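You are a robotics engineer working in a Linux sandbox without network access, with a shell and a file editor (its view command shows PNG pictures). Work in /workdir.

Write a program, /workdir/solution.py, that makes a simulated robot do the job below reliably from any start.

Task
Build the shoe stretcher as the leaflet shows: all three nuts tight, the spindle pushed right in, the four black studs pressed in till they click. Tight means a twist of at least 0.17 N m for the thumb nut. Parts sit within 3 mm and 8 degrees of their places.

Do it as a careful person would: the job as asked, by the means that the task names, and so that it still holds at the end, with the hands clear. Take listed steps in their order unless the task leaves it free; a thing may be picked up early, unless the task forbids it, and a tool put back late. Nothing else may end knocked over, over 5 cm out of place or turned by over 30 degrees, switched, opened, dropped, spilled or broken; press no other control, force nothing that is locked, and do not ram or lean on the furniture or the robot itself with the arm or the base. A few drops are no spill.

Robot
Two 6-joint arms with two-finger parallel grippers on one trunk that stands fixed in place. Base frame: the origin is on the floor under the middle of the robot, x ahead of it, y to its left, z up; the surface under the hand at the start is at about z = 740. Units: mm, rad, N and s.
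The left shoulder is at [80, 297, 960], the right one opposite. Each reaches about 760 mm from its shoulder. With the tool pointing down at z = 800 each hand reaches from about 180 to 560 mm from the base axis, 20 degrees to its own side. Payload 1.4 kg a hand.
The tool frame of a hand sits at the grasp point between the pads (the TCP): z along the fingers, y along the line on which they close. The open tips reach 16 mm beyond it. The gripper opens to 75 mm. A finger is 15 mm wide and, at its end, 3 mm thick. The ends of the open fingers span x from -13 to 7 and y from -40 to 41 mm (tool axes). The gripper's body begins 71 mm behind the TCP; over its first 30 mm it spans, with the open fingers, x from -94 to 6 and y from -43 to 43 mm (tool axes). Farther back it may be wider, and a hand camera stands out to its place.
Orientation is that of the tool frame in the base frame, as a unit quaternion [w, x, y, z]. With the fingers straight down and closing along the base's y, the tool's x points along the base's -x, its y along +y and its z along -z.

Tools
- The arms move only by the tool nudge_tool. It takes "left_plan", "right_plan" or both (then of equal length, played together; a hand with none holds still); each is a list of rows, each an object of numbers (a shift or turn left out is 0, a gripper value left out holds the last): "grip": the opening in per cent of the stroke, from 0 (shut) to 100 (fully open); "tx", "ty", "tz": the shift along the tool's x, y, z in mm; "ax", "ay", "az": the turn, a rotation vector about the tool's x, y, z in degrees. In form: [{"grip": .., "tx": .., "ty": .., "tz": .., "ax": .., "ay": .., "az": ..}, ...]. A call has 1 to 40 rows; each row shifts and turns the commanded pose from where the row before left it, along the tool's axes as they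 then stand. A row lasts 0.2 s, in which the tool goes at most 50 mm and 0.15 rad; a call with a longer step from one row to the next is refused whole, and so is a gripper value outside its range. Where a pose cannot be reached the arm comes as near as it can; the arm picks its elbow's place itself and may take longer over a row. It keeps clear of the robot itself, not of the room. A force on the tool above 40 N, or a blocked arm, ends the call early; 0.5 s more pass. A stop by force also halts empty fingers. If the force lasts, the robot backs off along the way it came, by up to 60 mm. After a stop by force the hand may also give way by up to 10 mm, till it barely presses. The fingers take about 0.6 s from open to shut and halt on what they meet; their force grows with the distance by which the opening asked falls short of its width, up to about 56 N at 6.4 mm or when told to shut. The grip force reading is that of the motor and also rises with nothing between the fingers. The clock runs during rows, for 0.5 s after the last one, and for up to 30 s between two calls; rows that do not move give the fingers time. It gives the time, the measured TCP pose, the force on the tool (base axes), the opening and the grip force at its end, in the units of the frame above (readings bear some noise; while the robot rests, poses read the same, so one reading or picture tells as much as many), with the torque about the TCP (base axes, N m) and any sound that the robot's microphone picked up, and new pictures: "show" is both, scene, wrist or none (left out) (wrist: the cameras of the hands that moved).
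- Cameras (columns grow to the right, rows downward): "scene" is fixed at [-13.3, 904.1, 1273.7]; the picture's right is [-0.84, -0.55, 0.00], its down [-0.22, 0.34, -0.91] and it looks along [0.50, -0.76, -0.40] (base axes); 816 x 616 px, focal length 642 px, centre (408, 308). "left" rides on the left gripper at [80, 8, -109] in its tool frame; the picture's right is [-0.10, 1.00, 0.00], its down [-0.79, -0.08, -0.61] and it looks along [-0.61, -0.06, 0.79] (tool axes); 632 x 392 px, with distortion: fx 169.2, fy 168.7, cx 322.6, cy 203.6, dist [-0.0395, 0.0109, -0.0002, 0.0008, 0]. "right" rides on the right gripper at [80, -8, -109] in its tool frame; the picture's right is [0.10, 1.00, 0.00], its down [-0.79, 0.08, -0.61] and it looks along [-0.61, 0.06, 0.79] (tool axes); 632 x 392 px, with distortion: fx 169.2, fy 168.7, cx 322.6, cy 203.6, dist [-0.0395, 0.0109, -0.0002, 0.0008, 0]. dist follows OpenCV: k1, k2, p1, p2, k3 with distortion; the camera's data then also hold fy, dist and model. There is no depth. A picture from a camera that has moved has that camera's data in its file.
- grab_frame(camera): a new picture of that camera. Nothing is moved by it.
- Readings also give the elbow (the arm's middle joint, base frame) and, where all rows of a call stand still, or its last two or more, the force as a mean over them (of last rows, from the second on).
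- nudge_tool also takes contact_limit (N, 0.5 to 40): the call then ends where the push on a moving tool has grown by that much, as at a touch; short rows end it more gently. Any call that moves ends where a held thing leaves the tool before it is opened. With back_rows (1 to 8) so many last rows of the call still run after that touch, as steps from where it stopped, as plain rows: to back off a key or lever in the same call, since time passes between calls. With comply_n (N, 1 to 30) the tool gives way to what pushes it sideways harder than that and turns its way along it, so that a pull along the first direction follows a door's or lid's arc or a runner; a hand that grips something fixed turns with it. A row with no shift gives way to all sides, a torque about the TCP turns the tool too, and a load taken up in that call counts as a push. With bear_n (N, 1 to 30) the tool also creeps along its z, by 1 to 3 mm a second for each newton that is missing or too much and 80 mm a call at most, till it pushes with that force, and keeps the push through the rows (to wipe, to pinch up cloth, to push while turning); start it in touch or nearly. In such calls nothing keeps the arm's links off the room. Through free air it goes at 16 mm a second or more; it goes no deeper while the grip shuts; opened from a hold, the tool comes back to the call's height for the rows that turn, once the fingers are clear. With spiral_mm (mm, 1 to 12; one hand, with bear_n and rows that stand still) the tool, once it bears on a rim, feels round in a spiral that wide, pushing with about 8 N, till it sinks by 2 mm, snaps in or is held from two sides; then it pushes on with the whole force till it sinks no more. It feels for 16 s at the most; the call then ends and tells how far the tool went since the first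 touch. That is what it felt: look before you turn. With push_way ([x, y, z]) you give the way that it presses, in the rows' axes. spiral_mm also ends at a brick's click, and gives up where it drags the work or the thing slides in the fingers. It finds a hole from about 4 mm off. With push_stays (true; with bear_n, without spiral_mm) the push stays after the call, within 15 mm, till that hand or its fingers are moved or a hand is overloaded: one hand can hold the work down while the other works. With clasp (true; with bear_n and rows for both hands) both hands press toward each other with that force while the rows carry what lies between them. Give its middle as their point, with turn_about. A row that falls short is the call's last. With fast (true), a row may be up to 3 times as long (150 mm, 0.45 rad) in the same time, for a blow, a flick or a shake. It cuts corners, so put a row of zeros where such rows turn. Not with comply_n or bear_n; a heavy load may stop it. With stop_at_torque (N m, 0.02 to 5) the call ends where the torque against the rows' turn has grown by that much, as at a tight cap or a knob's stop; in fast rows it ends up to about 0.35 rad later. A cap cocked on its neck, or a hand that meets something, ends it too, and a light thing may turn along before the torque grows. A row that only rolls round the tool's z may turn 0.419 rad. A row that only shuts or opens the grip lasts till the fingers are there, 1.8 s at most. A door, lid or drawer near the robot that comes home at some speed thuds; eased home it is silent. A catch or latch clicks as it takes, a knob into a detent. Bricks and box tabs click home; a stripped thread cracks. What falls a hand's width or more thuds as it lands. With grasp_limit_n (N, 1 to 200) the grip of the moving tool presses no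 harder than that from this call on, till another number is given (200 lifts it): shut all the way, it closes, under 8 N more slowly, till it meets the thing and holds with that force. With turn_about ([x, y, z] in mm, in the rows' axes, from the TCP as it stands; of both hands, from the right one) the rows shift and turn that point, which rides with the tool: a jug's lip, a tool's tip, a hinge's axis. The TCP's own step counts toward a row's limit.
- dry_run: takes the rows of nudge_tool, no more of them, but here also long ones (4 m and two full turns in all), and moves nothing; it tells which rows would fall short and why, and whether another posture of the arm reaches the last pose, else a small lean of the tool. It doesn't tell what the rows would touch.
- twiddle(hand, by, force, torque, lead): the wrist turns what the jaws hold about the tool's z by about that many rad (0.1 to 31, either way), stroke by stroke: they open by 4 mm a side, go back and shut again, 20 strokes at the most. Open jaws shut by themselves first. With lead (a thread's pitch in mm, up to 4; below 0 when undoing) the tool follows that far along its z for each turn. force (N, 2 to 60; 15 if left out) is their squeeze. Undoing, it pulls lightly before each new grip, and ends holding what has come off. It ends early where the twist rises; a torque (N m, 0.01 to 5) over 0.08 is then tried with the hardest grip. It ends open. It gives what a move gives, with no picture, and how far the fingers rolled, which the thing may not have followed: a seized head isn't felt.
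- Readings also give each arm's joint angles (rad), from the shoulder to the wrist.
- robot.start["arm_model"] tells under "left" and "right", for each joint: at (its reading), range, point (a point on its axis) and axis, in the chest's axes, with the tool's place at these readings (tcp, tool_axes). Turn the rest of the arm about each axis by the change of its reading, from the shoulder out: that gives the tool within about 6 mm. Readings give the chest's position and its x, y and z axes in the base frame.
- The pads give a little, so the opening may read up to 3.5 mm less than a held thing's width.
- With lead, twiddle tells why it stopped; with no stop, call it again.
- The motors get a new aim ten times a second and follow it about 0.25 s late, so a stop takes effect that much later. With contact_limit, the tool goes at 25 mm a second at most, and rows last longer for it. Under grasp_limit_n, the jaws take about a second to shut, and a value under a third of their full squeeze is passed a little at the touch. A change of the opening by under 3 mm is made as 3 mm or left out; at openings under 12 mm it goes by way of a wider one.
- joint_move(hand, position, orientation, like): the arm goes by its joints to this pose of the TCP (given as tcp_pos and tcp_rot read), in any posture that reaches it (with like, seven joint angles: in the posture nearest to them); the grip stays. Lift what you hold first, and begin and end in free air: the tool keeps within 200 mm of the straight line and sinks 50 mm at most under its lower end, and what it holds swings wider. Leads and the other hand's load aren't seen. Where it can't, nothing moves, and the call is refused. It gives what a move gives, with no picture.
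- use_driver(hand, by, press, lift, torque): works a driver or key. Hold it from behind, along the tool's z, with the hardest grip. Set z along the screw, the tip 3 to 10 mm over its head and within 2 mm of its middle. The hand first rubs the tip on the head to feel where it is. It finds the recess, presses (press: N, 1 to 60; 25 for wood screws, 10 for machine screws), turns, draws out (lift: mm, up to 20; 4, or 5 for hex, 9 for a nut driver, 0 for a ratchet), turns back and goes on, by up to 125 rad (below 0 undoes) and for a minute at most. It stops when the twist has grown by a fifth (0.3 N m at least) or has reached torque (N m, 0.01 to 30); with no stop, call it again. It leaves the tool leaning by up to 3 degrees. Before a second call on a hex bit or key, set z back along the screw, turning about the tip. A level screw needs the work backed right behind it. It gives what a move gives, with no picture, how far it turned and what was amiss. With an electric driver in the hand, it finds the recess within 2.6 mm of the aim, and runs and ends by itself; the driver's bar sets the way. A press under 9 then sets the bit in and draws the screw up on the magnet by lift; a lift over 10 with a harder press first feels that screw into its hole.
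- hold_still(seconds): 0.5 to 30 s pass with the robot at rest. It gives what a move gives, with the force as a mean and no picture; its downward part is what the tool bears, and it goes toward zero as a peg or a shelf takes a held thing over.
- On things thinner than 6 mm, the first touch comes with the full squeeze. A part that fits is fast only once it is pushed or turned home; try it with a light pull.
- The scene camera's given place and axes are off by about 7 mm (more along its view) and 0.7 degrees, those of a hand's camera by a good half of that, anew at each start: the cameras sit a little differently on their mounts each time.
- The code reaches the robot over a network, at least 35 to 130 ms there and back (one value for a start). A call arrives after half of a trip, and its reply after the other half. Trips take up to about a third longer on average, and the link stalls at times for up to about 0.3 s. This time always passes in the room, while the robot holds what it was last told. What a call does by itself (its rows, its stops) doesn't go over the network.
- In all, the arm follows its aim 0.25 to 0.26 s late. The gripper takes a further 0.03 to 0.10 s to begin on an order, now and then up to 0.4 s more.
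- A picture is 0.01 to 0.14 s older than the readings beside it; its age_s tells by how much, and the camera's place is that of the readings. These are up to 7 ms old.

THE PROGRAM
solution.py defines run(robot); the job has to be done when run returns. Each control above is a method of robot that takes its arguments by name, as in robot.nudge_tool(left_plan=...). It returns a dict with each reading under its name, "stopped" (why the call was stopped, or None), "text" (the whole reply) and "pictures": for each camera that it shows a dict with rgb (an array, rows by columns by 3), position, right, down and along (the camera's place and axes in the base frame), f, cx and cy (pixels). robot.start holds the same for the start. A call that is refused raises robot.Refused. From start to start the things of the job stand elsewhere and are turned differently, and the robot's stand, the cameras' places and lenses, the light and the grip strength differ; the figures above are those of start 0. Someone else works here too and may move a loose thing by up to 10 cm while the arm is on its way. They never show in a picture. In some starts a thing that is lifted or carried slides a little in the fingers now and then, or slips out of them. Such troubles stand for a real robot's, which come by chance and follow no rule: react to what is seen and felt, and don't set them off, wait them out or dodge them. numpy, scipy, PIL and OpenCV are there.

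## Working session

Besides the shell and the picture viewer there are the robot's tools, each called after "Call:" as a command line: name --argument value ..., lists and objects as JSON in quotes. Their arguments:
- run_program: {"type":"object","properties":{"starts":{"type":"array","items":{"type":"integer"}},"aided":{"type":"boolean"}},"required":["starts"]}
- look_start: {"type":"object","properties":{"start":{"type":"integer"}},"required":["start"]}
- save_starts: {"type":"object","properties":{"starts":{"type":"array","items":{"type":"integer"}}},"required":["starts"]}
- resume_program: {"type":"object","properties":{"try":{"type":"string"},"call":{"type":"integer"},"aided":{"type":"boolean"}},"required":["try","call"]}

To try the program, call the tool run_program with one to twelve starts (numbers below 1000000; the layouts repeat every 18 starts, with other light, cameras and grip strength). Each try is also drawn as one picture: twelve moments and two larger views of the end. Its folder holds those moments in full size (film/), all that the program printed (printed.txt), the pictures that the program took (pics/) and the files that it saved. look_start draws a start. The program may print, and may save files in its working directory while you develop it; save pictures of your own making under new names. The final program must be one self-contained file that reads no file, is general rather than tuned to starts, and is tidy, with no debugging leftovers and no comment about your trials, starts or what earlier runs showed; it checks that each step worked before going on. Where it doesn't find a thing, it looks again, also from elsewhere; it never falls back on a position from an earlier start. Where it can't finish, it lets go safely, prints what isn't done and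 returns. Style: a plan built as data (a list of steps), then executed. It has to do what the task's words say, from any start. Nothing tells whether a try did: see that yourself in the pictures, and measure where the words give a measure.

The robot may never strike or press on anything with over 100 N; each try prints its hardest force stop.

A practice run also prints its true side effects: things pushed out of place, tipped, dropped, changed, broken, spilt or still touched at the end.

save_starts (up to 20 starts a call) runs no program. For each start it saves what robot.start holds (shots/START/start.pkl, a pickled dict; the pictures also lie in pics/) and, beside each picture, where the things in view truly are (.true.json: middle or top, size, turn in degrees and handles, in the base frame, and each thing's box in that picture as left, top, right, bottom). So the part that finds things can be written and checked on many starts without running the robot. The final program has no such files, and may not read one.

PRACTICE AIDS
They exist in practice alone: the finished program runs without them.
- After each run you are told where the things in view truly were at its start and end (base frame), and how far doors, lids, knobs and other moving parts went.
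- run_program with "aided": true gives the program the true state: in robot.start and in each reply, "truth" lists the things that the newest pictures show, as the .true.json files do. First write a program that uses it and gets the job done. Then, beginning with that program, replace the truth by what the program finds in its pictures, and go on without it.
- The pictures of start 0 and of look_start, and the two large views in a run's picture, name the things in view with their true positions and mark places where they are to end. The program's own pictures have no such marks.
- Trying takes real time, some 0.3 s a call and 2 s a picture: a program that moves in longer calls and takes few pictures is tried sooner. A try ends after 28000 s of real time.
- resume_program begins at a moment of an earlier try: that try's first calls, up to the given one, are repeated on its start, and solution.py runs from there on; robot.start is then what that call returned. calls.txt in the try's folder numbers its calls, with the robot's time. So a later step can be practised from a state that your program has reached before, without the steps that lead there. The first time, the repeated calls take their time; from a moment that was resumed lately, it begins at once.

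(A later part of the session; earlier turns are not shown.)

```bash
cd /workdir; cat src/p9_build.py; cat src/hook.py
```

```text
# ---------------------------------------------------------------- building

@dataclass
class Seat:
    """A part's place in the frame's axes, and heights above it: where the part first meets the work, where the
    fingers let go, and where it then rests. The seat moves with the toe blocks named as its guides. A pocket has
    a corner, given as a direction, into which the part is slid. A part that is hidden in its seat is tapped down;
    one that clicks is pressed until it does."""
    kind: str
    place: np.ndarray
    entry: float
    release: float = 0.0
    rest: float = 0.0
    pivot: tuple = (0, 0, 0)
    guides: tuple = ()
    corner: tuple = None
    tapped: bool = False
    clicks: bool = False


TOE_PLACES = {"left toe": shift(80, 22, 4), "right toe": shift(80, -22, 4)}
PECKS = [(r * np.cos(2.4 * k), r * np.sin(2.4 * k), 0.8 * r * np.sin(1.7 * k)) for k in range(25) for r in [0.35 * k ** 0.5]]
BORE_PECKS = ((0, 0), (0, 2.2), (0, -2.2), (2.2, 0), (-2.2, 0), (0, 4.2), (0, -4.2), (2.5, 2.5), (-2.5, -2.5))
FINGERTIP, NUT_GRIP, NUT_OPENING, NUT_PRESS = 16, 20.5, 32, 22
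TIGHT, SLIPPING = 0.28, 0.21


class Builder(Bench):
    """The operations that put the stretcher together."""

    def spot(self, seat):
        frame, place = self.frame(), seat.place.copy()
        guided = [t.local @ inverse(TOE_PLACES[t.kind]) @ place for t in frame.riders() if t.kind in seat.guides]
        place[:2, 3] = np.mean(guided or [place], axis=0)[:2, 3]
        return frame.pose() @ place

    def offset(self, thing, seat):
        """How far a thing's pivot is from where it is to end, in the frame's axes."""
        return carry(inverse(self.spot(seat)), carry(thing.pose(), seat.pivot)) - seat.pivot

    def occupant(self, seat):
        self.complete()
        return next((t for t in self.frame().riders() if t.kind == seat.kind and norm(self.offset(t, seat)[1:2]) < 5
                     and (t.kind == "spindle" or norm(self.offset(t, seat)[:2]) < 5)), None)

    def sight(self, hand, *things):
        """Sees how the frame and the hand's load now lie."""
        frame = self.frame()
        seen = hand.look(frame, *filter(None, [*things, hand.load]))
        if seen[0] is False and frame.score < 0.35:
            self.world.lose(frame)
            raise Trouble("the frame has been moved")

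    def bring_to(self, seat, stations):
        """Gives the hand that holds a part for this seat, and the turn of the part that it is to keep."""
        twins = SHAPES[seat.kind].twins()
        hand, goal = self.bring(lambda: self.nearest(seat.kind, self.spot(seat)[:3, 3]),
                                lambda: [[self.spot(seat) @ T @ twin for T in stations] for twin in twins])
        return hand, min(twins, key=lambda twin: gap_between(self.spot(seat) @ twin, goal[0])[1])

    def insert(self, seat):
        """Lowers a part onto its seat. Where it lands on a rim, it is raised and tried again."""
        hand, twin = self.bring_to(seat, [shift(z=seat.release), shift(z=seat.entry)])
        thing, drift, height = hand.load, np.zeros(3), seat.entry
        lowest = seat.release - (1 if seat.release > seat.rest else 5)

        def tool(height, aside=shift()):
            return self.spot(seat) @ shift(*height * Z - drift) @ aside @ twin @ inverse(thing.local)

        def go(pace, *tools):
            if not hand.go(tools, pace):
                raise Trouble(f"the hand cannot follow with the {seat.kind}")
            return self.offset(thing, seat)

        self.move(hand, tool(height + 16))
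        self.sight(hand)
        go(4, tool(height + 6))
        self.sight(hand)
        drift += 0.75 * (self.offset(thing, seat) - (height + 6) * Z)
        for attempt, (x, y, yaw) in enumerate(PECKS):
            aim = height - 7
            if attempt % 6 == 5:
                go(5, tool(height + 8))
                hand.reset_aim()
                self.sight(hand)
            if seat.corner and height > seat.entry - 3:
                way = unit(seat.corner) * (1, (-1) ** attempt, 1)
                lean = spin(np.cross(Z, way), 7)
                back, on = shift(*-4.5 * way) @ lean, shift(*4 * way)
                go(4, tool(height + 8), tool(height + 6, back), tool(height - 3, back))
                go(2, tool(height - 3, on @ lean), tool(aim, on))
                self.frame().unsettle(self.frame().play(1, 1.5))
                self.sight(hand)
                height = self.offset(thing, seat)[2]
            else:
                aside = shift(x, y) @ spin(Z, yaw, seat.pivot)
                *landed, height = go(5, *[tool(height + 8), tool(height + 5, aside)][:2 * attempt], tool(aim, aside))
                drift[:2] += 0.3 * (np.array(landed) - (x, y)) * (height > aim + 4.5)
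            while height < max(aim + 4.5, seat.release + 2.5) and aim > lowest:
                aim = max(min(height - 16, aim - 4), lowest)
                height = go(5, tool(aim))[2]
            if height < seat.release + 2.5:
                return hand, twin
        raise Trouble(f"the {seat.kind} did not go in")

    def leave(self, hand, seat, twin):
        """Lets go of a part in its seat; True if it is seen to be right down."""
        thing, frame = hand.load, self.frame()
        self.let_go(hand, 8)
        thing.place(self.spot(seat) @ shift(z=seat.rest) @ twin, scatter(0.7, 0.7), frame)
        frame.unsettle(frame.play(1, 1))
        if seat.tapped:
            return False
        self.sight(hand)
        poses = [self.spot(seat) @ shift(z=height) @ twin for height in np.arange(seat.rest, seat.entry + 2, 3)]
        if not self.world.choose(hand, hand.view, thing, poses, scatter(1, 0.6)):
            self.world.lose(thing)
            raise Trouble(f"the {seat.kind} is not on its seat")
        return self.offset(thing, seat)[2] < seat.rest + 2

    def tap(self, seat):
        """Presses on a part in its seat with the closed fingertips; True if it is then right down."""
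        thing = self.occupant(seat)
        top, terrain = thing.shape.vertices[:, 2].max() + FINGERTIP, self.terrain(thing)

        def tool(yaw, height):
            return tool_pose(carry(self.spot(seat), Z * (top + height)), yaw)

        def cost(hand, yaw):
            reach = reach_cost(hand, np.array([tool(yaw, -15), tool(yaw, 30)])).max()
            turn = gap_between(hand.pose(), tool(yaw, 0))[1] / 90
            return reach + turn + min(terrain.cost(0, tool(yaw, 1), 0), 5) + hand.parked + self.whim(1)[0]

        hand, yaw = min(itertools.product(self.hands, range(0, 360, 15)), key=lambda option: cost(*option))
        self.move(hand, tool(yaw, self.offset(thing, seat)[2] + 14), 0)
        self.sight(hand)
        for depth in (26, 36, 46) if seat.clicks else (9 - seat.rest,):
            hand.ease(tool(yaw, -depth), 4)
            if self.world.clicked:
                break
        height = carry(inverse(self.spot(seat)), hand.pose()[:3, 3])[2] - top
        hand.go([tool(yaw, height + 3), tool(yaw, height + 30)], 10)
        if height < -5.5:
            self.world.lose(thing)
            raise Trouble(f"the {seat.kind} is not on its seat")
        down = height < seat.rest + 2.5
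        thing.local = shift(z=(not down) * (height - self.offset(thing, seat)[2])) @ thing.local
        return self.world.clicked if seat.clicks else down

    def fit(self, seat):
        """Puts a part on its seat. One that is there but cannot be pressed down is taken off and put on anew."""
        thing, self.world.clicked = self.occupant(seat), self.world.clicked and self.setbacks > 0
        if thing and self.tap(seat):
            return
        if thing:
            thing.place(thing.pose(), scatter(1, 1))
        hand, twin = self.insert(seat)
        if not self.leave(hand, seat, twin) and not self.tap(seat):
            raise Trouble(f"the {seat.kind} did not go right down")

    def stroke_for(self, seat):
        """The hand that can turn a nut farthest at one go, and the tool's yaws along that stroke."""
        centre, options = carry(self.spot(seat), Z * NUT_GRIP), []
        for hand, span in itertools.product(self.hands, (200, 160, 120, 80)):
            bearing = np.arctan2(*(centre - arm_base(hand.side))[1::-1]) / DEG
            for middle in (0, 60, -60):
                yaws = bearing + middle + np.linspace(span / 2, -span / 2, span // 20 + 1)
                cost = reach_cost(hand, np.array([tool_pose(centre + Z * z, yaw) for yaw in yaws for z in (-15, 30)]))
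                options.append((cost.mean() - span / 40 + 0.5 * hand.parked, len(options), hand, yaws))
        cost, _, hand, yaws = min(options)
        if np.isinf(cost):
            raise Trouble("a nut is out of reach")
        return hand, yaws

    def tighten(self, seat):
        """Spins a nut down stroke by stroke, and tightens it while pressing the frame onto the table."""
        self.fit(seat)
        nut, (hand, yaws) = self.occupant(seat), self.stroke_for(seat)

        def tool(yaw, lower=0.0):
            return tool_pose(carry(self.spot(seat), Z * (height + NUT_GRIP - lower)), yaw)

        height = self.offset(nut, seat)[2]
        self.move(hand, tool(yaws[0], -25), NUT_OPENING)
        for _ in range(round(7 * 360 / np.ptp(yaws))):
            hand.reset_aim()
            self.frame().unsettle(self.frame().play(1.5, 1.5))
            nut.unsettle(scatter(0.1, (0.1, 0.1, 0.3)))
            self.sight(hand, nut)
            height = max(self.offset(nut, seat)[2], 0)
            hand.go([tool(yaws[0])], 6)
            free_strokes = int((height - 0.7) * 360 / np.ptp(yaws))
            for _ in range(np.clip(free_strokes, 1, 4)):
                if free_strokes > 0:
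                    hand.drive([hand.aim] + [hand.reading_for(tool(yaw, 1.5)) for yaw in yaws[1:]], 60, 0, fast=True)
                elif self.bear_and_turn(hand, tool, yaws):
                    return self.let_go(hand, 10)
                if abs(hand.opening + 1 - PINCHES["nut"][0].width) > 4:
                    raise Trouble("the fingers are not round the nut")
                sunk = min(np.ptp(yaws) / 360, height)
                nut.local, height = shift(z=-sunk) @ nut.local, height - sunk
                hand.drive([hand.aim] + [hand.reading_for(tool(yaw, -1)) for yaw in yaws[-2::-1]], 60, NUT_OPENING, fast=True)
        raise Trouble("a nut did not get tight")

    @staticmethod
    def bear_and_turn(hand, tool, yaws):
        """One stroke under pressure, in small steps once it meets resistance; True if the nut is tight."""
        hand.drive([hand.aim, hand.reading_for(tool(yaws[0], NUT_PRESS))], 8, 0)
        hand.go([tool(yaw, NUT_PRESS) for yaw in yaws[1:]], 30, stop_at_torque=0.1)
        yaw, twists = (yaw_of(hand.pose() @ DOWN) - yaws.mean() + 180) % 360 - 180 + yaws.mean(), [0, 0, hand.torque[2]]
        if yaw > yaws[-1] + 5:
            hand.go([tool(yaw, NUT_PRESS)], 8)
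        while not (tight := twists[-1] >= TIGHT or min(twists[-3:]) >= SLIPPING) and yaw > yaws[-1] + 5:
            yaw = max(yaw - (16 if twists[-1] < 0.12 else 8), yaws[-1])
            hand.go([tool(yaw, NUT_PRESS)], 20)
            twists.append(hand.torque[2])
        hand.go([tool(yaw + 2.5, NUT_PRESS), tool(yaw + 2.5)], 8)
        return tight

    def watcher(self, hand):
        """Takes the free hand to where it sees the frame's toe end, and gives it."""
        for other, T in self.viewpoints(carry(self.frame().pose(), (150, 0, 0)), 1):
            other.travel(T, self.terrain(), 75)
            return other
        return hand

    def feed(self, hand, seat, twin, depths):
        """Pushes the spindle along its bore to these distances from home. Where it catches and pushes the frame
        away, it is tried a little aside. True if it got to all of them."""
        spindle, frame, watcher, aside = hand.load, self.frame(), self.watcher(hand), np.zeros(2)

        def push(*depths):
            hand.go([self.spot(seat) @ shift(depth, *aside) @ twin @ inverse(spindle.local) for depth in depths], 8)
            frame.unsettle(frame.play(1, 4))
            if watcher.look(frame) == [False]:
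                self.world.track(watcher, watcher.view, frame, (20, 40))
            return self.offset(spindle, seat)

        watcher.look(frame)
        for depth in depths:
            for attempt, peck in enumerate(aside + BORE_PECKS):
                aside = peck
                if push(*[depth - 20] * (attempt > 0), depth)[0] > depth - 6.5:
                    break
            else:
                push(depth - 25)
                return False
        return True

    def push_spindle(self, seat):
        """Feeds the spindle through the heel by its rod, then pushes it home by its handle."""
        if not self.occupant(seat):
            hand, twin = self.bring_to(seat, [shift(-195), shift(-88)])
            spindle = hand.load
            self.move(hand, self.spot(seat) @ shift(-195, 0, 20) @ twin @ inverse(spindle.local))
            hand.go([self.spot(seat) @ shift(-195) @ twin @ inverse(spindle.local)], 5)
            self.sight(hand)
            if not self.feed(hand, seat, twin, (-171, -88)) and self.offset(spindle, seat)[0] < -175:
                raise Trouble("the spindle did not go into the heel block")
            self.let_go(hand, 20)
            spindle.place(spindle.pose(), scatter(1, 1), self.frame())
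        spindle = self.occupant(seat)
        spindle.local = spindle.shape.alike(spindle.local, np.eye(4))
        grips = grips_on("spindle", [HANDLE])
        hand, grip, opening = Routes(self, spindle, [[spindle.pose(), self.spot(seat)]],
                                     grips[np.abs(grips.tool[:, 2, 1]) < 0.1]).first()
        self.move(hand, self.above(hand, spindle.pose() @ grip.tool), opening)
        self.sight(hand, spindle)
        self.grasp(hand, spindle, grip)
        hand.look(self.frame(), spindle)
        if self.feed(hand, seat, np.eye(4), [depth for depth in (-45, -3) if depth > self.offset(spindle, seat)[0]]):
            hand.drive([shift(*self.spot(seat)[:3, 0] * 12) @ hand.aim], 3)
        self.let_go(hand, 14)
        spindle.place(self.spot(seat) @ shift(min(self.offset(spindle, seat)[0], 0)), scatter(0.5, (2, 0.5, 0.5)), self.frame())
        self.frame().unsettle(self.frame().play(2, 5))
        self.sight(hand, spindle)
        if self.offset(spindle, seat)[0] < -2:
            raise Trouble("the spindle is not right in")


# ---------------------------------------------------------------- the plan

def toe_seat(kind, side):
    return Seat(kind, TOE_PLACES[kind], 47, pivot=(TOE_HOLE[0], side * TOE_HOLE[1], 0))


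def nut_seat(x, y, z):
    return Seat("nut", shift(x, y, z), 12, 6, 6)


def stud_seat(toe, side, x, y, z):
    return Seat("stud", TOE_PLACES[toe] @ shift(x, side * y, z - 6), 6, 1.5, guides=(toe,), tapped=True, clicks=True)


TOES = {"right toe": -1, "left toe": 1}
PLAN = [
    ("look over the table", Builder.survey),
    ("lay the frame", Builder.lay_frame),
    *((f"fit the {toe} block", Builder.fit, toe_seat(toe, side)) for toe, side in TOES.items()),
    ("fit the wedge", Builder.fit, Seat("wedge", shift(71, 0, 4), 36, 10, guides=tuple(TOES), corner=(-1, 1, 0), tapped=True)),
    ("fit the bearing", Builder.fit, Seat("bearing", shift(27.3, 0, 4), 31, 13, guides=tuple(TOES), corner=(1, 2, 0), tapped=True)),
    ("fit the heel block", Builder.fit, Seat("heel", shift(-92.1, 0, 4), 46, pivot=(2.1, 13.5, 0))),
    ("fit the link plate", Builder.fit, Seat("link", shift(27, 0, 35), 16, 10, tapped=True)),
    ("tighten the right nut", Builder.tighten, nut_seat(27, -24, 39)),
    ("tighten the left nut", Builder.tighten, nut_seat(27, 24, 39)),
    ("tighten the heel nut", Builder.tighten, nut_seat(-90, 13.5, 38)),
    ("push the spindle in", Builder.push_spindle, Seat("spindle", shift(-48, 0, 18.3), 0)),
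    *((f"press the {row} stud into the {toe} block", Builder.fit, stud_seat(toe, side, *socket))
      for row, socket in zip(("rear", "front"), TOE_SOCKETS) for toe, side in TOES.items()),
]
ATTEMPTS = 6


def carry_out(builder, name, operation, *details):
    """Does one step, beginning it again after each setback. True when it is done."""
    for builder.setbacks in range(ATTEMPTS):
        try:
            if builder.setbacks:
                builder.recover()
            operation(builder, *details)
            print(f"Done: {name}.")
            return True
        except Trouble as trouble:
            print(f"Setback ({name}): {trouble}.")
    return False


def run(robot):
    builder = Builder(robot)
    for number, step in enumerate(PLAN):
        if not carry_out(builder, *step):
            print("Not done:", "; ".join(name for name, *_ in PLAN[number:]))
            break
    builder.withdraw()
TR=open('trace.txt','a',buffering=1)
def tr(*a): print(*a,file=TR)
class Tap:
    def __init__(s,robot):
        s.robot=robot; s.start=robot.start; s.Refused=robot.Refused; s.n=0; s.last=robot.start; s.truth=list(robot.start.get('truth',[])); s.replay=getattr(robot,'__dict__',{}).get('replay')
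        s.f=None if s.replay else open('log.pk','wb'); s.dump('start',{},robot.start)
    def dump(s,name,k,r):
        if s.f:
            r=dict(r); r['pictures']={c:{**p,'rgb':cv2.imencode('.png',np.asarray(p['rgb']),[16,1])[1]} for c,p in (r.get('pictures') or {}).items()}
            pickle.dump((s.n,name,k,r),s.f); s.f.flush()
    def __getattr__(s,name):
        def f(**k):
            try: r=getattr(s.robot,name)(**k)
            except s.Refused as e:
                s.n+=1; tr(f'#{s.n} REFUSED',name,e); s.dump(name,k,{'refused':str(e)}); raise
            s.n+=1; s.dump(name,k,r)
            if time.time()-T0>WALL and not s.replay: print('WALL LIMIT at',s.n); tr('WALL LIMIT'); raise Stop()
            if 'left_tcp_pos' in r: s.last=r
            if r.get('truth'): s.truth=r['truth']
            ex=[l for l in r['text'].split('\n') if l.strip() and not any(l.startswith(k) for k in ['t:','left_','right_','chest','left joints allow','right joints allow'])]
            if ex and name!='grab_frame': tr('#%d'%s.n,name,' | '.join(ex)[:200])
            return r
        return f
def N(b): return '#%d'%(b.hands[0].robot.n if hasattr(b,'hands') else b.robot.n)
def wrap(cls,name,before=None,after=None):
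    old=getattr(cls,name)
    def f(s,*a,**k):
        if before: before(s,*a,**k)
        r=old(s,*a,**k)
        if after: after(s,r,*a,**k)
        return r
    setattr(cls,name,f)
def overlay(h,view):
    w=h.world
    if os.environ.get('NOV'): return
    os.makedirs('v',exist_ok=True)
    cv2.imwrite('v/%04d.jpg'%h.robot.n,drawview(view,[(t.shape,t.pose()) for t in w.things if t.kind!='leaflet' and norm(t.middle()-view.pose[:3,3])<600],2,[b for a in w.arms for b in a.bodies()])[:560],[1,88])
def hstate(h): return f'F{h.force.round()} Mz{h.torque[2]:.2f} w{h.opening:.1f} lag{h.aim[:3,3]-h.reading[:3,3]}'
VIEWS=bool(os.environ.get('VIEWS'))
def miss(h,t):
    c=[u for u in h.robot.truth if NAMES.get(u['name'])==t.kind]
    if not c or t is not h.load: return ''
    u=min(c,key=lambda u:norm(t.middle()-u['centre'])); T=t.pose()
    return ' (dz%.0f tilt%.0f/%.0f)'%(t.middle()[2]-u['centre'][2],np.arccos(min(abs(T[2,2]),1))/DEG if t.kind!='spindle' else np.arcsin(T[2,0])/DEG,u['tilt'])
def _looked(h,r,*wanted):
    tr(N(h),' look',h.name[0],' '.join(f'{t.kind}:{str(o)[0]}{t.score:.2f}'+miss(h,t) for t,o in zip(wanted,r)))
    if VIEWS or False in r: overlay(h,h.view)
wrap(Hand,'look',after=_looked)
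def _observed(w,r,arm,view,kinds,fallen=False,area=None):
    tr(N(arm),' observe',kinds if len(kinds)<5 else 'all',fallen,' '.join(f'{t.kind[:5]}{t.score:.2f}' for t in w.things if t.kind in kinds and not t.holder))
    if VIEWS or len(kinds)<5: overlay(arm,view)
wrap(World,'observe',after=_observed)
def _chose(w,r,arm,view,t,poses,doubt):
    tr(N(arm),' choose',t.kind,r,'%.2f'%t.score,'moved',move_of(inverse(poses[0])@t.pose())/np.repeat([DEG,1],3))
    if VIEWS or not r: overlay(arm,view)
wrap(World,'choose',after=_chose)
wrap(World,'lose',before=lambda w,t:tr(N(w.arms[0]),' LOST',t.kind,show(t.pose())))
wrap(Routes,'first',after=lambda s,r:tr(N(r[0]),'plan',s.thing.kind,show(s.thing.pose()),r[0].name,showtool(s.thing.pose()@r[1].tool),'skew%.0f'%gap_between(r[1].tool,r[1].square)[1],'w%.0f o%.0f'%(r[1].width,r[2])))
wrap(Bench,'grasp',after=lambda b,r,h,t,g:tr(N(b),' grasped',t.kind,hstate(h),'off',(inverse(t.pose()@g.tool)@h.pose())[:3,3]))
wrap(Bench,'set_down',before=lambda b,h,T:tr(N(b),' set_down',h.load.kind,show(T)))
wrap(Bench,'choose_site',after=lambda b,r:tr(N(b),' site',show(r)))
wrap(Builder,'leave',after=lambda b,r,h,s,tw:tr(N(b),' left',s.kind,r,b.offset(b.occupant(s),s) if b.occupant(s) else None,'frame',show(b.frame().pose())))
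wrap(Builder,'tap',after=lambda b,r,s:tr(N(b),' tapped',s.kind,r))
def _eased(h,r,goal,pace):
    b,seat=CUR.get('b'),CUR.get('seat')
    if seat and h.opening<2: tr(N(h),'  tip',carry(inverse(b.spot(seat)),carry(h.pose(),Z*16))-Z*SHAPES[seat.kind].vertices[:,2].max(),hstate(h))
wrap(Hand,'ease',after=_eased)
CUR={}
def _drove(h,r,aims,pace,opening=None,**k):
    b,seat=CUR.get('b'),CUR.get('seat')
    if pace<35 and seat and b.world.named('frame') and (h.load or (seat.kind=='nut' and 15<h.opening<25)):
        t=h.load or next((t for t in b.frame().riders() if t.kind==seat.kind and norm(b.offset(t,seat)[:2])<5),None)
        if t and t.kind==seat.kind and (norm(b.offset(t,seat)[:2])<15 or t.kind=='spindle'): tr(N(h),'   ',hstate(h),'off',b.offset(t,seat),'yaw%.0f'%yaw_of(h.pose()@DOWN))
wrap(Hand,'drive',after=_drove)
class _P(pickle.Pickler):
    def persistent_id(s,o):
        if isinstance(o,Tap): return ('robot',)
        if isinstance(o,Shape):
            for k,v in SHAPES.items():
                if v is o: return ('shape',k)
        if isinstance(o,View): return ('none',)
        if isinstance(o,type) and globals().get(o.__name__) is o and o.__module__==Thing.__module__: return ('cls',o.__name__)
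class _U(pickle.Unpickler):
    def persistent_load(s,p): return {'robot':lambda:s.robot,'shape':lambda:SHAPES[p[1]],'none':lambda:None,'cls':lambda:globals()[p[1]]}[p[0]]()
def _key(r): return '/workdir/w/ck/%.1f_%.1f_%.1f.pkl'%(r['t'],sum(r['left_tcp_pos']),sum(r['right_tcp_pos']))
def unpack(tap,name):
    u=_U(open(name,'rb')); u.robot=tap; tap.n,number,attempt,b=u.load(); return number,attempt,b
def carry_out(builder,name,operation,*details,first=0):
    tap=builder.hands[0].robot; CUR.update(b=builder,seat=details[0] if details else None)
    for builder.setbacks in range(first,ATTEMPTS):
        number=[s[0] for s in PLAN].index(name)
        tr(f'=== #{tap.n} t{tap.last["t"]:.0f} cpu{time.process_time():.0f}',name,builder.setbacks)
        if not tap.replay:
            os.makedirs('ck',exist_ok=True)
            for fn in (_key(tap.last),'ck/%04d.pkl'%tap.n):
                with open(fn,'wb') as f: _P(f).dump((tap.n,number,builder.setbacks,builder))
        try:
            if builder.setbacks: builder.recover()
            operation(builder,*details); return True
        except Trouble as trouble:
            tr(N(builder),'SETBACK',trouble); print(N(builder),name,':',trouble)
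    return False
def run(robot,ck=None):
    try: run_(robot,ck)
    except Stop: pass
    import resource; print('rss',resource.getrusage(resource.RUSAGE_SELF).ru_maxrss//1024,'wall',round(time.time()-T0))
def run_(robot,ck=None):
    tap=Tap(robot); number=attempt=0
    if not ck and tap.start['t']:
        num=lambda n:np.array(os.path.basename(n)[:-4].split('_'),float)
        ck='/workdir/w/ck/'+min(os.listdir('/workdir/w/ck'),key=lambda n:np.abs(num(n)-num(_key(tap.start))).sum()); print('restored',ck[14:],_key(tap.start)[14:])
    if ck: number,attempt,builder=unpack(tap,ck)
    else: builder=Builder(tap)
    if START>=1000 and START<2000 and not ck: return drop_test(builder,tap)
    for step in PLAN[number:STOP_AT]:
        if not carry_out(builder,*step,first=attempt): print('NOT DONE from',step[0]); break
        attempt=0
    else: print('ALL DONE')
    builder.withdraw(); print('t',tap.last['t'],'calls',tap.n,'cpu',round(time.process_time()))
STOP_AT=None; T0=time.time(); WALL=3300
class Stop(BaseException): pass
try: START=int(os.getcwd().split('_start')[-1])
except ValueError: START=-1
DROPS=[['link','stud','left toe','nut','wedge'],['spindle','nut','right toe','stud','link'],['heel','stud','bearing','link','left toe','nut']]
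def drop_test(b,tap):
    b.survey(); CUR.update(b=b,seat=None); rng=np.random.default_rng(START)
    for kind in DROPS[START%3]:
        tr(f'=== #{tap.n} t{tap.last["t"]:.0f} drop',kind); b.setbacks=0
        try:
            goal=lambda:[[flat(x,y,yaw,TABLE+40)] for x,y in((380,150),(380,-150)) for yaw in range(0,360,60)]
            h,g=b.bring(lambda:b.nearest(kind,np.array([350,0,740])),goal)
            stops=Routes(b,h.load,[]).stops; spot=stops[0][:3,3]; T=h.pose(); T[:3,3]=(*spot[:2],TABLE+65)
            T=T@spin(Y,rng.uniform(-25,25))@spin(X,rng.uniform(-15,15))
            b.move(h,T); h.drive([shift(*rng.normal(size=2)*12)@h.aim],40,h.opening+20)
            if h.load: h.drop()
        except Trouble as e: tr(N(b),'SETBACK',e)
        for b.setbacks in (1,2):
            with open('ck/%04d.pkl'%tap.n,'wb') as f: _P(f).dump((tap.n,0,0,b))
            try:
                b.recover(); lost=list(b.world.lost)
                if kind=='link':
                    for h,T in b.viewpoints(lost[0],3): b.move(h,T,75); h.snapshot()
                    COUNTS['link']=0; b.world.lost.clear(); break
                b.complete(); t=b.nearest(kind,lost[0] if lost else np.array([350,0,740])); tr(N(b),'FOUND',kind,show(t.pose()),[(u['centre'],u['tilt']) for u in tap.truth if NAMES.get(u['name'])==kind])
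                h,g=b.bring(lambda:b.nearest(kind,t.middle()),goal); tr(N(b),'RECOVERED',kind); print('recovered',kind)
                if kind=='stud': b.move(h,flat(300,-420*h.side*-1,0,TABLE+5)@inverse(h.load.local)); t=h.load; b.let_go(h,10); b.world.forget(t); COUNTS[kind]-=1
                else: b.put_away()
                break
            except Trouble as e:
                tr(N(b),'SETBACK',e); print(kind,e)
                if 'not found' in str(e): COUNTS[kind]-=1; b.world.lost.clear(); break
    b.withdraw()
os.makedirs('ck',exist_ok=True)
```

```bash
cd /workdir; cat dev/t.sh; cat dev/pic.py | head -30; cat dev/rp.py; awk '{print $2}' w/mem.txt | sort -n | tail -1; for s in 0 3 4 5 9 14 17; do echo "--- $s"; grep -E "^===|SETBACK|WALL" runs/022_start$s/trace.txt | awk '{printf "%s; ", substr($0,1,62)}' | sed 's/=== //g; s/press the //g; s/ into the//g; s/ block//g; s/cpu[0-9]* //g' | cut -c1-1500; echo; done
```

```text
#!/bin/bash
# t.sh run from to : trace lines between call numbers, compact
awk -v a=$2 -v b=$3 '{n=$1; if($1=="===")n=$2; sub("#","",n); if(n+0>=a&&n+0<=b)print}' /workdir/runs/$1/trace.txt | sed 's/  */ /g; s/\[ /[/g; s/ \]/]/g; s/\. / /g; s/\.\]/]/g' | cut -c1-${4:-140}
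# usage: pic.py run n1 n2 ... [-c x0,y0,x1,y1] [-s scale] [-w cols]
import sys,cv2,numpy as np; sys.path.insert(0,'/workdir/dev'); import lg
a=sys.argv[1:]; opt={'-c':'190,60,450,260','-s':'2.4','-w':'2'}
for k in list(opt):
    if k in a: i=a.index(k); opt[k]=a[i+1]; del a[i:i+2]
x0,y0,x1,y1=map(int,opt['-c'].split(',')); sc=float(opt['-s']); ims=[]; L=None
for n in a:
    if '_' in n: L={e[0]:e for e in lg.load(n) if e[3].get('pictures')}; continue
    e=L[min(L,key=lambda m:abs(m-int(n)))]
    im=cv2.imdecode(list(e[3]['pictures'].values())[0]['rgb'],-1)[y0:y1,x0:x1,::-1]
    im=cv2.resize(im,None,fx=sc,fy=sc,interpolation=cv2.INTER_CUBIC); cv2.putText(im,str(e[0]),(3,18),0,.6,(0,0,255),2); ims.append(im)
w=min(int(opt['-w']),len(ims)); ims+=[ims[0]*0]*(-len(ims)%w)
cv2.imwrite('/workdir/w/a.jpg',np.vstack([np.hstack(ims[i:i+w]) for i in range(0,len(ims),w)]),[1,90])
# offline replay of a run from a checkpoint with the current dev build: rp.py run ck [python snippet file]
import sys,os; sys.path.insert(0,'/workdir/dev'); import lg
run_,ck=sys.argv[1],int(sys.argv[2]); os.makedirs('/workdir/w/rp',exist_ok=True); os.chdir('/workdir/w/rp')
if os.path.exists('trace.txt'): os.remove('trace.txt')
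exec(open('/workdir/solution.py').read())
LOG=lg.load(run_,True); fake=lg.Fake(LOG,ck)
def truth_at(n,kind): return [t for e in LOG if e[0]==n for t in e[3].get('truth',[]) if NAMES.get(t['name'])==kind]
if len(sys.argv)>3: exec(open(os.path.join('/workdir',sys.argv[3])).read())
try: run(fake,f'/workdir/runs/{run_}/ck/{ck:04d}.pkl' if ck else None)
except SystemExit as e: print(e)
2045
--- 0
#0 t0 look over the table 0; #14 t31 lay the frame 0; #30 t57 fit the right toe 0; #52 t89 fit the left toe 0; #80 SETBACK the left toe slipped out; #80 t135 fit the left toe 1; #107 t166 fit the wedge 0; #148 t229 fit the bearing 0; #207 t320 fit the heel 0; #230 t349 fit the link plate 0; #252 SETBACK the link did not go right down; #252 t378 fit the link plate 1; #280 t411 tighten the right nut 0; #346 t550 tighten the left nut 0; #424 t697 tighten the heel nut 0; #519 t880 push the spindle in 0; #562 t944 rear stud right toe bl; #585 t979 rear stud left toe blo; #610 SETBACK the stud did not go right down; #610 t1019 rear stud left toe bl; #619 t1032 front stud right toe ; #643 t1064 front stud left toe b; #674 SETBACK the stud did not go right down; #674 t1109 front stud left toe b; 

--- 3
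#0 t0 look over the table 0; #14 t29 lay the frame 0; #49 t90 fit the right toe 0; #71 t119 fit the left toe 0; #92 t143 fit the wedge 0; #117 t182 fit the bearing 0; #159 t251 fit the heel 0; #194 t297 fit the link plate 0; #218 t336 tighten the right nut 0; #304 t504 tighten the left nut 0; #371 t633 tighten the heel nut 0; #450 t780 push the spindle in 0; #490 t838 rear stud right toe blo; #513 t875 rear stud left toe blo; #536 SETBACK the stud is not on its seat; #536 t903 rear stud left toe blo; #579 SETBACK the stud is not on its seat; #579 t974 rear stud left toe blo; #615 t1051 front stud right toe ; #636 t1080 front stud left toe b; #672 SETBACK a part was not where it had been seen; #672 t1174 front stud left toe b; #735 SETBACK a part was not where it had been seen; #735 t1313 front stud left toe b; #771 SETBACK there is no way to bring the stud; #771 t1395 front stud left toe b; #773 SETBACK there is no way to bring the stud; #773 t1408 front stud left toe b; #775 SETBACK there is no way to bring the stud; #775 t1419 front stud left toe b; #777 SETBACK there is no way to bring the stud; 

--- 4
#0 t0 look over the table 0; #14 t32 lay the frame 0; #30 t63 fit the right toe 0; #54 t103 fit the left toe 0; #90 t153 fit the wedge 0; #199 t365 fit the bearing 0; #223 t400 fit the heel 0; #244 t428 fit the link plate 0; #266 t460 tighten the right nut 0; #333 t608 tighten the left nut 0; #408 t755 tighten the heel nut 0; #485 t921 push the spindle in 0; #520 SETBACK the spindle did not go heel; #520 t972 push the spindle in 1; #557 t1031 rear stud right toe b; #580 t1065 rear stud left toe bl; #603 SETBACK the stud is not on its seat; #603 t1097 rear stud left toe bl; #669 SETBACK the stud did not go in; #669 t1231 rear stud left toe bl; #711 SETBACK the stud did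 not go in; #711 t1301 rear stud left toe bl; #753 SETBACK the stud did not go in; #753 t1372 rear stud left toe bl; #795 SETBACK the stud did not go in; #795 t1443 rear stud left toe bl; #837 SETBACK the stud did not go in; 

--- 5
#0 t0 look over the table 0; #14 t31 lay the frame 0; #29 t56 fit the right toe 0; #52 t87 fit the left toe 0; #83 t134 fit the wedge 0; #138 t233 fit the bearing 0; #180 t302 fit the heel 0; #202 t334 fit the link plate 0; #224 t364 tighten the right nut 0; #296 t500 tighten the left nut 0; #360 t622 tighten the heel nut 0; #436 t778 push the spindle in 0; #472 SETBACK the spindle did not go heel; #472 t828 push the spindle in 1; #502 SETBACK the spindle did not go heel; #502 t872 push the spindle in 2; #548 SETBACK the spindle did not go heel; #548 t945 push the spindle in 3; #579 SETBACK the spindle did not go heel; #579 t988 push the spindle in 4; #652 t1111 rear stud right toe b; #676 t1150 rear stud left toe bl; #697 t1184 front stud right toe ; #718 t1214 front stud left toe b; 

--- 9
#0 t0 look over the table 0; #14 t32 lay the frame 0; #60 t98 fit the right toe 0; #92 t147 fit the left toe 0; #142 t237 fit the wedge 0; #170 t284 fit the bearing 0; #197 t324 fit the heel 0; #218 t348 fit the link plate 0; #223 SETBACK the link has been moved; #223 t357 fit the link plate 1; #277 SETBACK not found: link; #277 t465 fit the link plate 2; #332 SETBACK not found: link; #332 t572 fit the link plate 3; #388 SETBACK not found: link; #388 t679 fit the link plate 4; #444 SETBACK not found: link; #444 t784 fit the link plate 5; #499 SETBACK not found: link; 

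--- 14
#0 t0 look over the table 0; #14 t29 lay the frame 0; #30 t59 fit the right toe 0; #55 t98 fit the left toe 0; #98 t165 fit the wedge 0; #141 t238 fit the bearing 0; #193 t334 fit the heel 0; #225 t376 fit the link plate 0; #248 t415 tighten the right nut 0; #328 t567 tighten the left nut 0; #416 t734 tighten the heel nut 0; #493 t892 push the spindle in 0; #535 t959 rear stud right toe blo; #558 t997 rear stud left toe blo; #580 t1030 front stud right toe ; #601 t1057 front stud left toe b; #643 SETBACK a part was not where it had been seen; #643 t1164 front stud left toe b; #699 SETBACK a part was not where it had been seen; #699 t1295 front stud left toe b; #762 SETBACK a part was not where it had been seen; #762 t1440 front stud left toe b; #811 SETBACK a part was not where it had been seen; #811 t1566 front stud left toe b; #861 SETBACK a part was not where it had been seen; #861 t1689 front stud left toe b; #910 SETBACK a part was not where it had been seen; 

--- 17
#0 t0 look over the table 0; #14 t31 lay the frame 0; #30 t60 fit the right toe 0; #53 t93 fit the left toe 0; #96 t167 fit the wedge 0; #124 t216 fit the bearing 0; #130 SETBACK the fingers did not close properly on the bearing; #130 t228 fit the bearing 1; #162 t269 fit the heel 0; #182 t295 fit the link plate 0; #205 SETBACK the link did not go right down; #205 t325 fit the link plate 1; #271 SETBACK not found: link; #271 t477 fit the link plate 2; #329 SETBACK not found: link; #329 t604 fit the link plate 3; #388 SETBACK not found: link; #388 t729 fit the link plate 4; #446 SETBACK not found: link; #446 t852 fit the link plate 5; #504 SETBACK not found: link; 
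```

```bash
cd /workdir; dev/t.sh 022_start3 490 615 150 | grep -v "observe" | head -90
```

```text
#490 look l frame:T0.63 spindle:T0.83
=== #490 t838 cpu99 press the rear stud into the right toe block 0
#490 plan stud [235 -223 748] y97 right [237 -223 772] z[-0.2 0 -1] yaw-8 skew0 w16 o40
#494 look r rack:T0.93 stud:T0.89
#496 look r stud:T0.93
#498 grasped stud F[-1 -0 4] Mz0.00 w14.4 lag[-4.7 0.9 -1.5] off [-2.9 0.9 -0.5]
#500 look r stud:T0.90 (dz-0 tilt0/1)
#503 look r frame:T0.74 stud:T0.84 (dz-0 tilt1/1)
#504 F[0 -0 1] Mz0.01 w14.4 lag[-0.4 -0.7 -1.9] off [-0.7 -0 13.8] yaw82
#505 look r frame:T0.76 stud:T0.83 (dz-0 tilt1/1)
#506 F[-3 -4 3] Mz-0.09 w14.4 lag[0.1 -0.8 -3.7] off [-0.3 -0.6 1.2] yaw82
#508 left stud False [0 0 0] frame [349 -40 740] y-98
#511 look r frame:T0.71
#512 nudge_tool heard: snap
#512 tip [-0.4 -0.7 0.3] F[-2 1 17] Mz0.01 w0.0 lag[-0.2 -1.6 -26.8]
#513 tapped stud True
=== #513 t875 cpu105 press the rear stud into the left toe block 0
#513 plan stud [239 -259 748] y97 right [240 -258 772] z[-0.1 -0.1 -1] yaw52 skew0 w16 o40
#515 look r rack:T0.71 stud:T0.92
#517 look r stud:T0.92
#519 grasped stud F[-0 -0 2] Mz0.00 w14.4 lag[1.4 -1.6 -2.3] off [-0 0.8 -0.8]
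#521 look r stud:T0.77 (dz-1 tilt0/2)
#524 look r frame:T0.75 stud:T0.78 (dz-1 tilt1/2)
#525 F[-1 -2 -0] Mz0.02 w14.4 lag[0.2 0.4 -1.8] off [0.5 -0.4 13.8] yaw82
#526 look r frame:T0.81 stud:T0.81 (dz-1 tilt0/1)
#527 F[1 -0 4] Mz-0.01 w14.4 lag[-2 -0.9 -6.5] off [-1.4 2 4] yaw82
#529 left stud False [0 0 -0] frame [349 -40 740] y-98
#532 look r frame:T0.71
#533 tip [-0.2 0.4 -13.3] F[-1 1 8] Mz0.02 w0.0 lag[-1.5 -1 -12.9]
#534 tip [-0.6 0.3 -13.8] F[-1 1 12] Mz0.00 w0.0 lag[-1.7 -1 -22.4]
#535 tip [-0.5 0.3 -14.5] F[-1 1 16] Mz-0.01 w0.0 lag[-1.9 -0.7 -31.7]
#536 LOST stud [366 -116 773] y127
#536 SETBACK the stud is not on its seat
=== #536 t903 cpu109 press the rear stud into the left toe block 1
#541 plan stud [412 -153 748] y-26 up[1 0 0] right [398 -153 758] z[-0 0 -1] yaw0 skew0 w16 o40
#543 look r stud:T0.77
#545 look r stud:T0.70
#547 grasped stud F[-1 -0 0] Mz0.03 w14.4 lag[0 0.2 -0.8] off [1.1 -0.9 0.7]
#549 look r stud:T0.60 (dz-2 tilt90/148)
#549 set_down stud [425 -241 748] y60 up[1 0 0]
#552 look r stud:T0.61 (dz-3 tilt90/147)
#556 look r stud:T0.80
#556 plan stud [425 -241 748] y68 up[1 -0 0] right [414 -260 754] z[0.4 0.7 -0.6] yaw60 skew0 w16 o40
#558 look r stud:T0.73
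#560 look r stud:T0.60
#562 grasped stud F[-1 1 2] Mz0.00 w14.4 lag[-1.3 -0.3 -3.3] off [-2.1 -0.7 -0.1]
#564 look r stud:T0.52 (dz-2 tilt90/147)
#567 look r frame:T0.72 stud:T0.52 (dz-2 tilt1/56)
#568 F[-1 0 1] Mz-0.03 w14.4 lag[-1.5 0.8 -1.9] off [0.3 1.3 13.9] yaw-52
#569 look r frame:T0.74 stud:T0.56 (dz-2 tilt1/56)
#570 F[-1 0 3] Mz0.02 w14.4 lag[-1.8 0.8 -5.8] off [0.1 0.5 3] yaw-52
#572 left stud False [0 0 0] frame [350 -41 740] y-98
#575 look r frame:T0.67
#576 tip [-3.9 5.6 -14.2] F[0 -1 4] Mz0.00 w0.0 lag[-7.5 -3.2 -12.2]
#577 tip [-4.5 5.9 -15.5] F[-3 -2 11] Mz-0.04 w0.0 lag[-8 -4.8 -20.9]
#578 nudge_tool stops so far: 1, the hardest at 40 N | stopped in row 3 (right hand): the force on the tool passed its limit at 40 N (the readings are
#578 tip [-9.4 18.6 -22.4] F[1 0 -1] Mz0.02 w0.0 lag[0 0 0]
#579 nudge_tool stops so far: 1, the hardest at 40 N
#579 LOST stud [365 -115 773] y-53
#579 SETBACK the stud is not on its seat
=== #579 t974 cpu127 press the rear stud into the left toe block 2
#580 nudge_tool stops so far: 1, the hardest at 40 N
#581 nudge_tool stops so far: 1, the hardest at 40 N
#582 joint_move stops so far: 1, the hardest at 40 N
#583 nudge_tool stops so far: 1, the hardest at 40 N
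#585 nudge_tool stops so far: 1, the hardest at 40 N
#586 nudge_tool stops so far: 1, the hardest at 40 N
#588 nudge_tool stops so far: 1, the hardest at 40 N
#589 nudge_tool stops so far: 1, the hardest at 40 N
#591 nudge_tool stops so far: 1, the hardest at 40 N
#592 nudge_tool stops so far: 1, the hardest at 40 N
#593 plan stud [243 -295 748] y99 right [244 -295 772] z[-0.2 -0.1 -1] yaw24 skew0 w16 o40
#594 nudge_tool stops so far: 1, the hardest at 40 N
#595 nudge_tool stops so far: 1, the hardest at 40 N
#596 look r rack:T0.93 stud:T0.88
#597 nudge_tool stops so far: 1, the hardest at 40 N
#598 look r stud:T0.93
#599 nudge_tool stops so far: 1, the hardest at 40 N
#600 nudge_tool stops so far: 1, the hardest at 40 N
#600 grasped stud F[0 1 1] Mz-0.02 w14.4 lag[-0.5 0.2 -2.4] off [-0.2 1.1 -0.9]
#601 nudge_tool stops so far: 1, the hardest at 40 N
#602 look r stud:T0.77 (dz-1 tilt0/2)
#603 joint_move stops so far: 1, the hardest at 40 N
#604 nudge_tool stops so far: 1, the hardest at 40 N
#605 look r frame:T0.72 stud:T0.80 (dz-2 tilt0/2)
#606 nudge_tool stops so far: 1, the hardest at 40 N
#606 F[2 0 2] Mz-0.01 w14.4 lag[-0.8 1.2 -0.5] off [1.3 0.6 12.5] yaw81
#607 look r frame:T0.77 stud:T0.93 (dz-2 tilt0/2)
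#608 nudge_tool stops so far: 1, the hardest at 40 N
#608 F[0 -0 0] Mz0.00 w14.4 lag[-0.6 1.1 -3] off [-0.3 -0.1 1.4] yaw81
```

```bash
cd /workdir; for s in 0 3 4 5 14; do echo "-- $s"; dev/t.sh 022_start$s 490 900 150 | grep -E "===|tip|snap|tapped" | head -32 | sed 's/press the //; s/ into the//; s/cpu[0-9]* //; s/Mz.* lag/lag/'; done
```

```text
-- 0
=== #519 t880 push the spindle in 0
=== #562 t944 rear stud right toe block 0
#584 nudge_tool heard: snap
#584 tip [2 -0.4 0.2] F[-2 4 16] lag[0.1 0.8 -26.4]
#585 tapped stud True
=== #585 t979 rear stud left toe block 0
#607 tip [-1.9 3.4 0.3] F[-0 2 10] lag[-4.8 -1.2 -26.3]
#608 tip [-3.2 5.6 -0.6] F[-1 0 12] lag[-6.7 -3.4 -35.4]
#609 tip [-3.1 5.1 -1.3] F[-3 -2 14] lag[-6.3 -3.9 -44.7]
#610 tapped stud False
=== #610 t1019 rear stud left toe block 1
#616 tip [0.3 1.1 1] F[1 2 11] lag[-1.8 0.3 -27]
#617 tip [0.3 1.5 0.2] F[-6 -5 12] lag[-2.8 1.1 -36.3]
#618 nudge_tool heard: snap
#618 tip [-0.1 1.2 -0.9] F[-5 -4 14] lag[-2.7 1.4 -45.2]
#619 tapped stud True
=== #619 t1032 front stud right toe block 0
#640 tip [-2.3 0.2 1.2] F[2 1 11] lag[-0.2 -1.8 -27.4]
#641 tip [-2.5 0.3 0.3] F[-0 -1 14] lag[-0.6 -3.1 -36.3]
#642 nudge_tool heard: snap
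#642 tip [-2.3 -0.1 -0.8] F[-1 -2 18] lag[-0.5 -2.9 -45.2]
#643 tapped stud True
=== #643 t1064 front stud left toe block 0
#671 tip [-3.5 1 0.4] F[2 -1 11] lag[-2 -2.5 -26.2]
#672 tip [-2.9 1.1 -0.1] F[3 -3 16] lag[-2.8 -3.7 -35.7]
#673 tip [-3 1.1 -0.6] F[1 -3 18] lag[-2.8 -3.6 -45.3]
#674 tapped stud False
=== #674 t1109 front stud left toe block 1
#680 tip [-2.1 1.8 1.2] F[3 -0 10] lag[-2.7 -2.3 -27.3]
#681 nudge_tool heard: snap
#681 tip [-1.8 1.9 -0.5] F[1 -2 14] lag[-3.6 -2.6 -35.4]
#682 tapped stud True
-- 3
=== #490 t838 rear stud right toe block 0
#512 nudge_tool heard: snap
#512 tip [-0.4 -0.7 0.3] F[-2 1 17] lag[-0.2 -1.6 -26.8]
#513 tapped stud True
=== #513 t875 rear stud left toe block 0
#533 tip [-0.2 0.4 -13.3] F[-1 1 8] lag[-1.5 -1 -12.9]
#534 tip [-0.6 0.3 -13.8] F[-1 1 12] lag[-1.7 -1 -22.4]
#535 tip [-0.5 0.3 -14.5] F[-1 1 16] lag[-1.9 -0.7 -31.7]
=== #536 t903 rear stud left toe block 1
#576 tip [-3.9 5.6 -14.2] F[0 -1 4] lag[-7.5 -3.2 -12.2]
#577 tip [-4.5 5.9 -15.5] F[-3 -2 11] lag[-8 -4.8 -20.9]
#578 tip [-9.4 18.6 -22.4] F[1 0 -1] lag[0 0 0]
=== #579 t974 rear stud left toe block 2
#614 nudge_tool heard: snap | stops so far: 1, the hardest at 40 N
#614 tip [-1.2 0 -0.3] F[-2 0 13] lag[-1.6 -1.2 -26.1]
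#615 tapped stud True
=== #615 t1051 front stud right toe block 0
#635 nudge_tool heard: snap | stops so far: 1, the hardest at 40 N
#635 tip [-0.8 0.5 -0.2] F[-3 0 18] lag[-1.4 -1.8 -26.2]
#636 tapped stud True
=== #636 t1080 front stud left toe block 0
=== #672 t1174 front stud left toe block 1
=== #735 t1313 front stud left toe block 2
=== #771 t1395 front stud left toe block 3
=== #773 t1408 front stud left toe block 4
=== #775 t1419 front stud left toe block 5
-- 4
=== #520 t972 push the spindle in 1
=== #557 t1031 rear stud right toe block 0
#579 nudge_tool heard: snap
#579 tip [-1.5 -2 -0.4] F[-1 -0 16] lag[1.1 -1.9 -25.8]
#580 tapped stud True
=== #580 t1065 rear stud left toe block 0
#600 tip [-4.9 3.3 -0.6] F[-4 -1 16] lag[-4 -4.1 -25.4]
#601 tip [-4.5 11.2 -1.6] F[-2 -1 18] lag[-13 -2.9 -34.1]
#602 tip [-11.6 19.9 -25.7] F[1 -1 9] lag[-22.8 -7.9 -19.7]
=== #603 t1097 rear stud left toe block 1
#633 nudge_tool heard: snap
=== #669 t1231 rear stud left toe block 2
=== #711 t1301 rear stud left toe block 3
=== #753 t1372 rear stud left toe block 4
=== #795 t1443 rear stud left toe block 5
-- 5
=== #502 t872 push the spindle in 2
=== #548 t945 push the spindle in 3
=== #579 t988 push the spindle in 4
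=== #652 t1111 rear stud right toe block 0
#674 tip [-1.7 -0.5 2.1] F[-0 -2 13] lag[-1.3 -1.7 -28.3]
#675 nudge_tool heard: snap
#675 tip [-1.4 -0.4 1.2] F[-1 -3 17] lag[-1.3 -2 -37.4]
#676 tapped stud True
=== #676 t1150 rear stud left toe block 0
#696 nudge_tool heard: snap
#696 tip [-2.6 0.7 1.4] F[2 -1 13] lag[-2.8 -3 -27.7]
#697 tapped stud True
=== #697 t1184 front stud right toe block 0
#717 nudge_tool heard: snap
#717 tip [-0.3 0.7 1.9] F[0 0 17] lag[-1.5 -0.3 -28]
#718 tapped stud True
=== #718 t1214 front stud left toe block 0
#738 tip [0.4 2 2.4] F[-1 -2 12] lag[-2 2.9 -28.5]
#739 nudge_tool heard: snap
#739 tip [0.2 1.5 1.3] F[-1 -1 18] lag[-2.8 2.5 -37.3]
#740 tapped stud True
-- 14
=== #493 t892 push the spindle in 0
=== #535 t959 rear stud right toe block 0
#557 nudge_tool heard: snap
#557 tip [-2.6 0.7 0.6] F[-1 -2 15] lag[-1.5 -2.9 -26.8]
#558 tapped stud True
=== #558 t997 rear stud left toe block 0
#578 tip [-1 0.6 1.9] F[-2 -2 13] lag[-0.7 0 -28.1]
#579 nudge_tool heard: snap
#579 tip [-0.7 0.7 0.6] F[0 -1 17] lag[-1.3 -0.2 -36.7]
#580 tapped stud True
=== #580 t1030 front stud right toe block 0
#600 nudge_tool heard: snap
#600 tip [-0.9 0.3 1.1] F[-2 -1 17] lag[-0.4 -0.4 -27.1]
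#601 tapped stud True
=== #601 t1057 front stud left toe block 0
=== #643 t1164 front stud left toe block 1
=== #699 t1295 front stud left toe block 2
=== #762 t1440 front stud left toe block 3
=== #811 t1566 front stud left toe block 4
=== #861 t1689 front stud left toe block 5
```

```bash
cd /workdir; dev/t.sh 022_start14 601 660 170 | head -40; echo; dev/t.sh 022_start3 636 690 170 | grep -v "stops so far" | head -30
```

```text
#601 tapped stud True
=== #601 t1057 cpu116 press the front stud into the left toe block 0
#601 plan stud [300 -301 748] y65 right [300 -301 772] z[0 0 -1] yaw65 skew0 w16 o40
#603 look r rack:T0.78 stud:F0.00
#603 LOST stud [299 -302 748] y65
#605 observe ['stud'] False 
#605 observe ['stud'] True 
#608 observe ['stud'] False 
#608 observe ['stud'] True 
#610 observe ['stud'] False 
#610 observe ['stud'] True 
#613 observe ['stud'] False stud0.00
#613 plan stud [315 -631 748] y90 up[1 0 0] right [315 -645 758] z[-0 -0 -1] yaw-90 skew0 w16 o40
#616 look r stud:F0.21
#616 observe ['stud'] True 
#619 observe ['stud'] False stud0.00
#619 plan stud [316 -631 748] y94 up[1 -0 0] right [315 -645 758] z[0 -0 -1] yaw-94 skew0 w16 o40
#623 look r stud:F0.30
#623 observe ['stud'] True stud0.29
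#623 LOST stud [316 -631 748] y94 up[1 -0 0]
#625 observe ['stud'] False 
#625 observe ['stud'] True 
#627 observe ['stud'] False 
#627 observe ['stud'] True 
#629 observe ['stud'] False 
#629 observe ['stud'] True 
#633 observe ['stud'] False stud0.00
#633 plan stud [315 -628 748] y102 up[1 -0 0] right [316 -642 758] z[0 -0 -1] yaw-86 skew0 w16 o40
#637 look r stud:F0.24
#637 observe ['stud'] True 
#640 observe ['stud'] False stud0.00
#640 plan stud [316 -631 748] y90 up[1 0 0] right [316 -645 758] z[-0 -0 -1] yaw-89 skew0 w16 o40
#643 look r stud:F0.25
#643 observe ['stud'] True stud0.25
#643 LOST stud [316 -631 748] y90 up[1 0 0]
#643 SETBACK a part was not where it had been seen
=== #643 t1164 cpu139 press the front stud into the left toe block 1
#648 observe ['stud'] False 
#648 observe ['stud'] True 
#650 observe ['stud'] False 

#636 tapped stud True
=== #636 t1080 cpu141 press the front stud into the left toe block 0
#636 plan stud [270 -644 748] y176 up[1 -0 -0] right [259 -643 757] z[-0.3 0 -0.9] yaw-3 skew0 w16 o40
#638 look r stud:F0.36
#638 observe ['stud'] True stud0.36
#638 LOST stud [270 -644 748] y176 up[1 -0 -0]
#640 observe ['stud'] False 
#640 observe ['stud'] True 
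#643 observe ['stud'] False 
#643 observe ['stud'] True 
#645 observe ['stud'] False 
#645 observe ['stud'] True 
#649 observe ['stud'] False stud0.00
#649 plan stud [255 -624 748] y86 up[1 0 0] right [257 -638 758] z[-0 -0 -1] yaw-84 skew0 w16 o40
#652 look r stud:F0.19
#652 observe ['stud'] True 
#655 observe ['stud'] False stud0.00
#655 plan stud [255 -626 748] y94 up[1 0 0] right [256 -640 758] z[0 -0 -1] yaw-85 skew0 w16 o40
#659 look r stud:F0.19
#659 observe ['stud'] True 
#662 observe ['stud'] False stud0.00
#662 plan stud [255 -628 748] y93 up[1 0 0] right [256 -642 758] z[0 -0 -1] yaw-86 skew0 w16 o40
#666 look r stud:F0.21
#666 observe ['stud'] True 
#669 observe ['stud'] False stud0.00
#669 plan stud [255 -654 748] y88 up[1 0 -0] right [257 -632 754] z[-0 -0.8 -0.6] yaw-93 skew0 w16 o40
#672 look r stud:F0.17
#672 observe ['stud'] True 
#672 SETBACK a part was not where it had been seen
=== #672 t1174 cpu161 press the front stud into the left toe block 1
```

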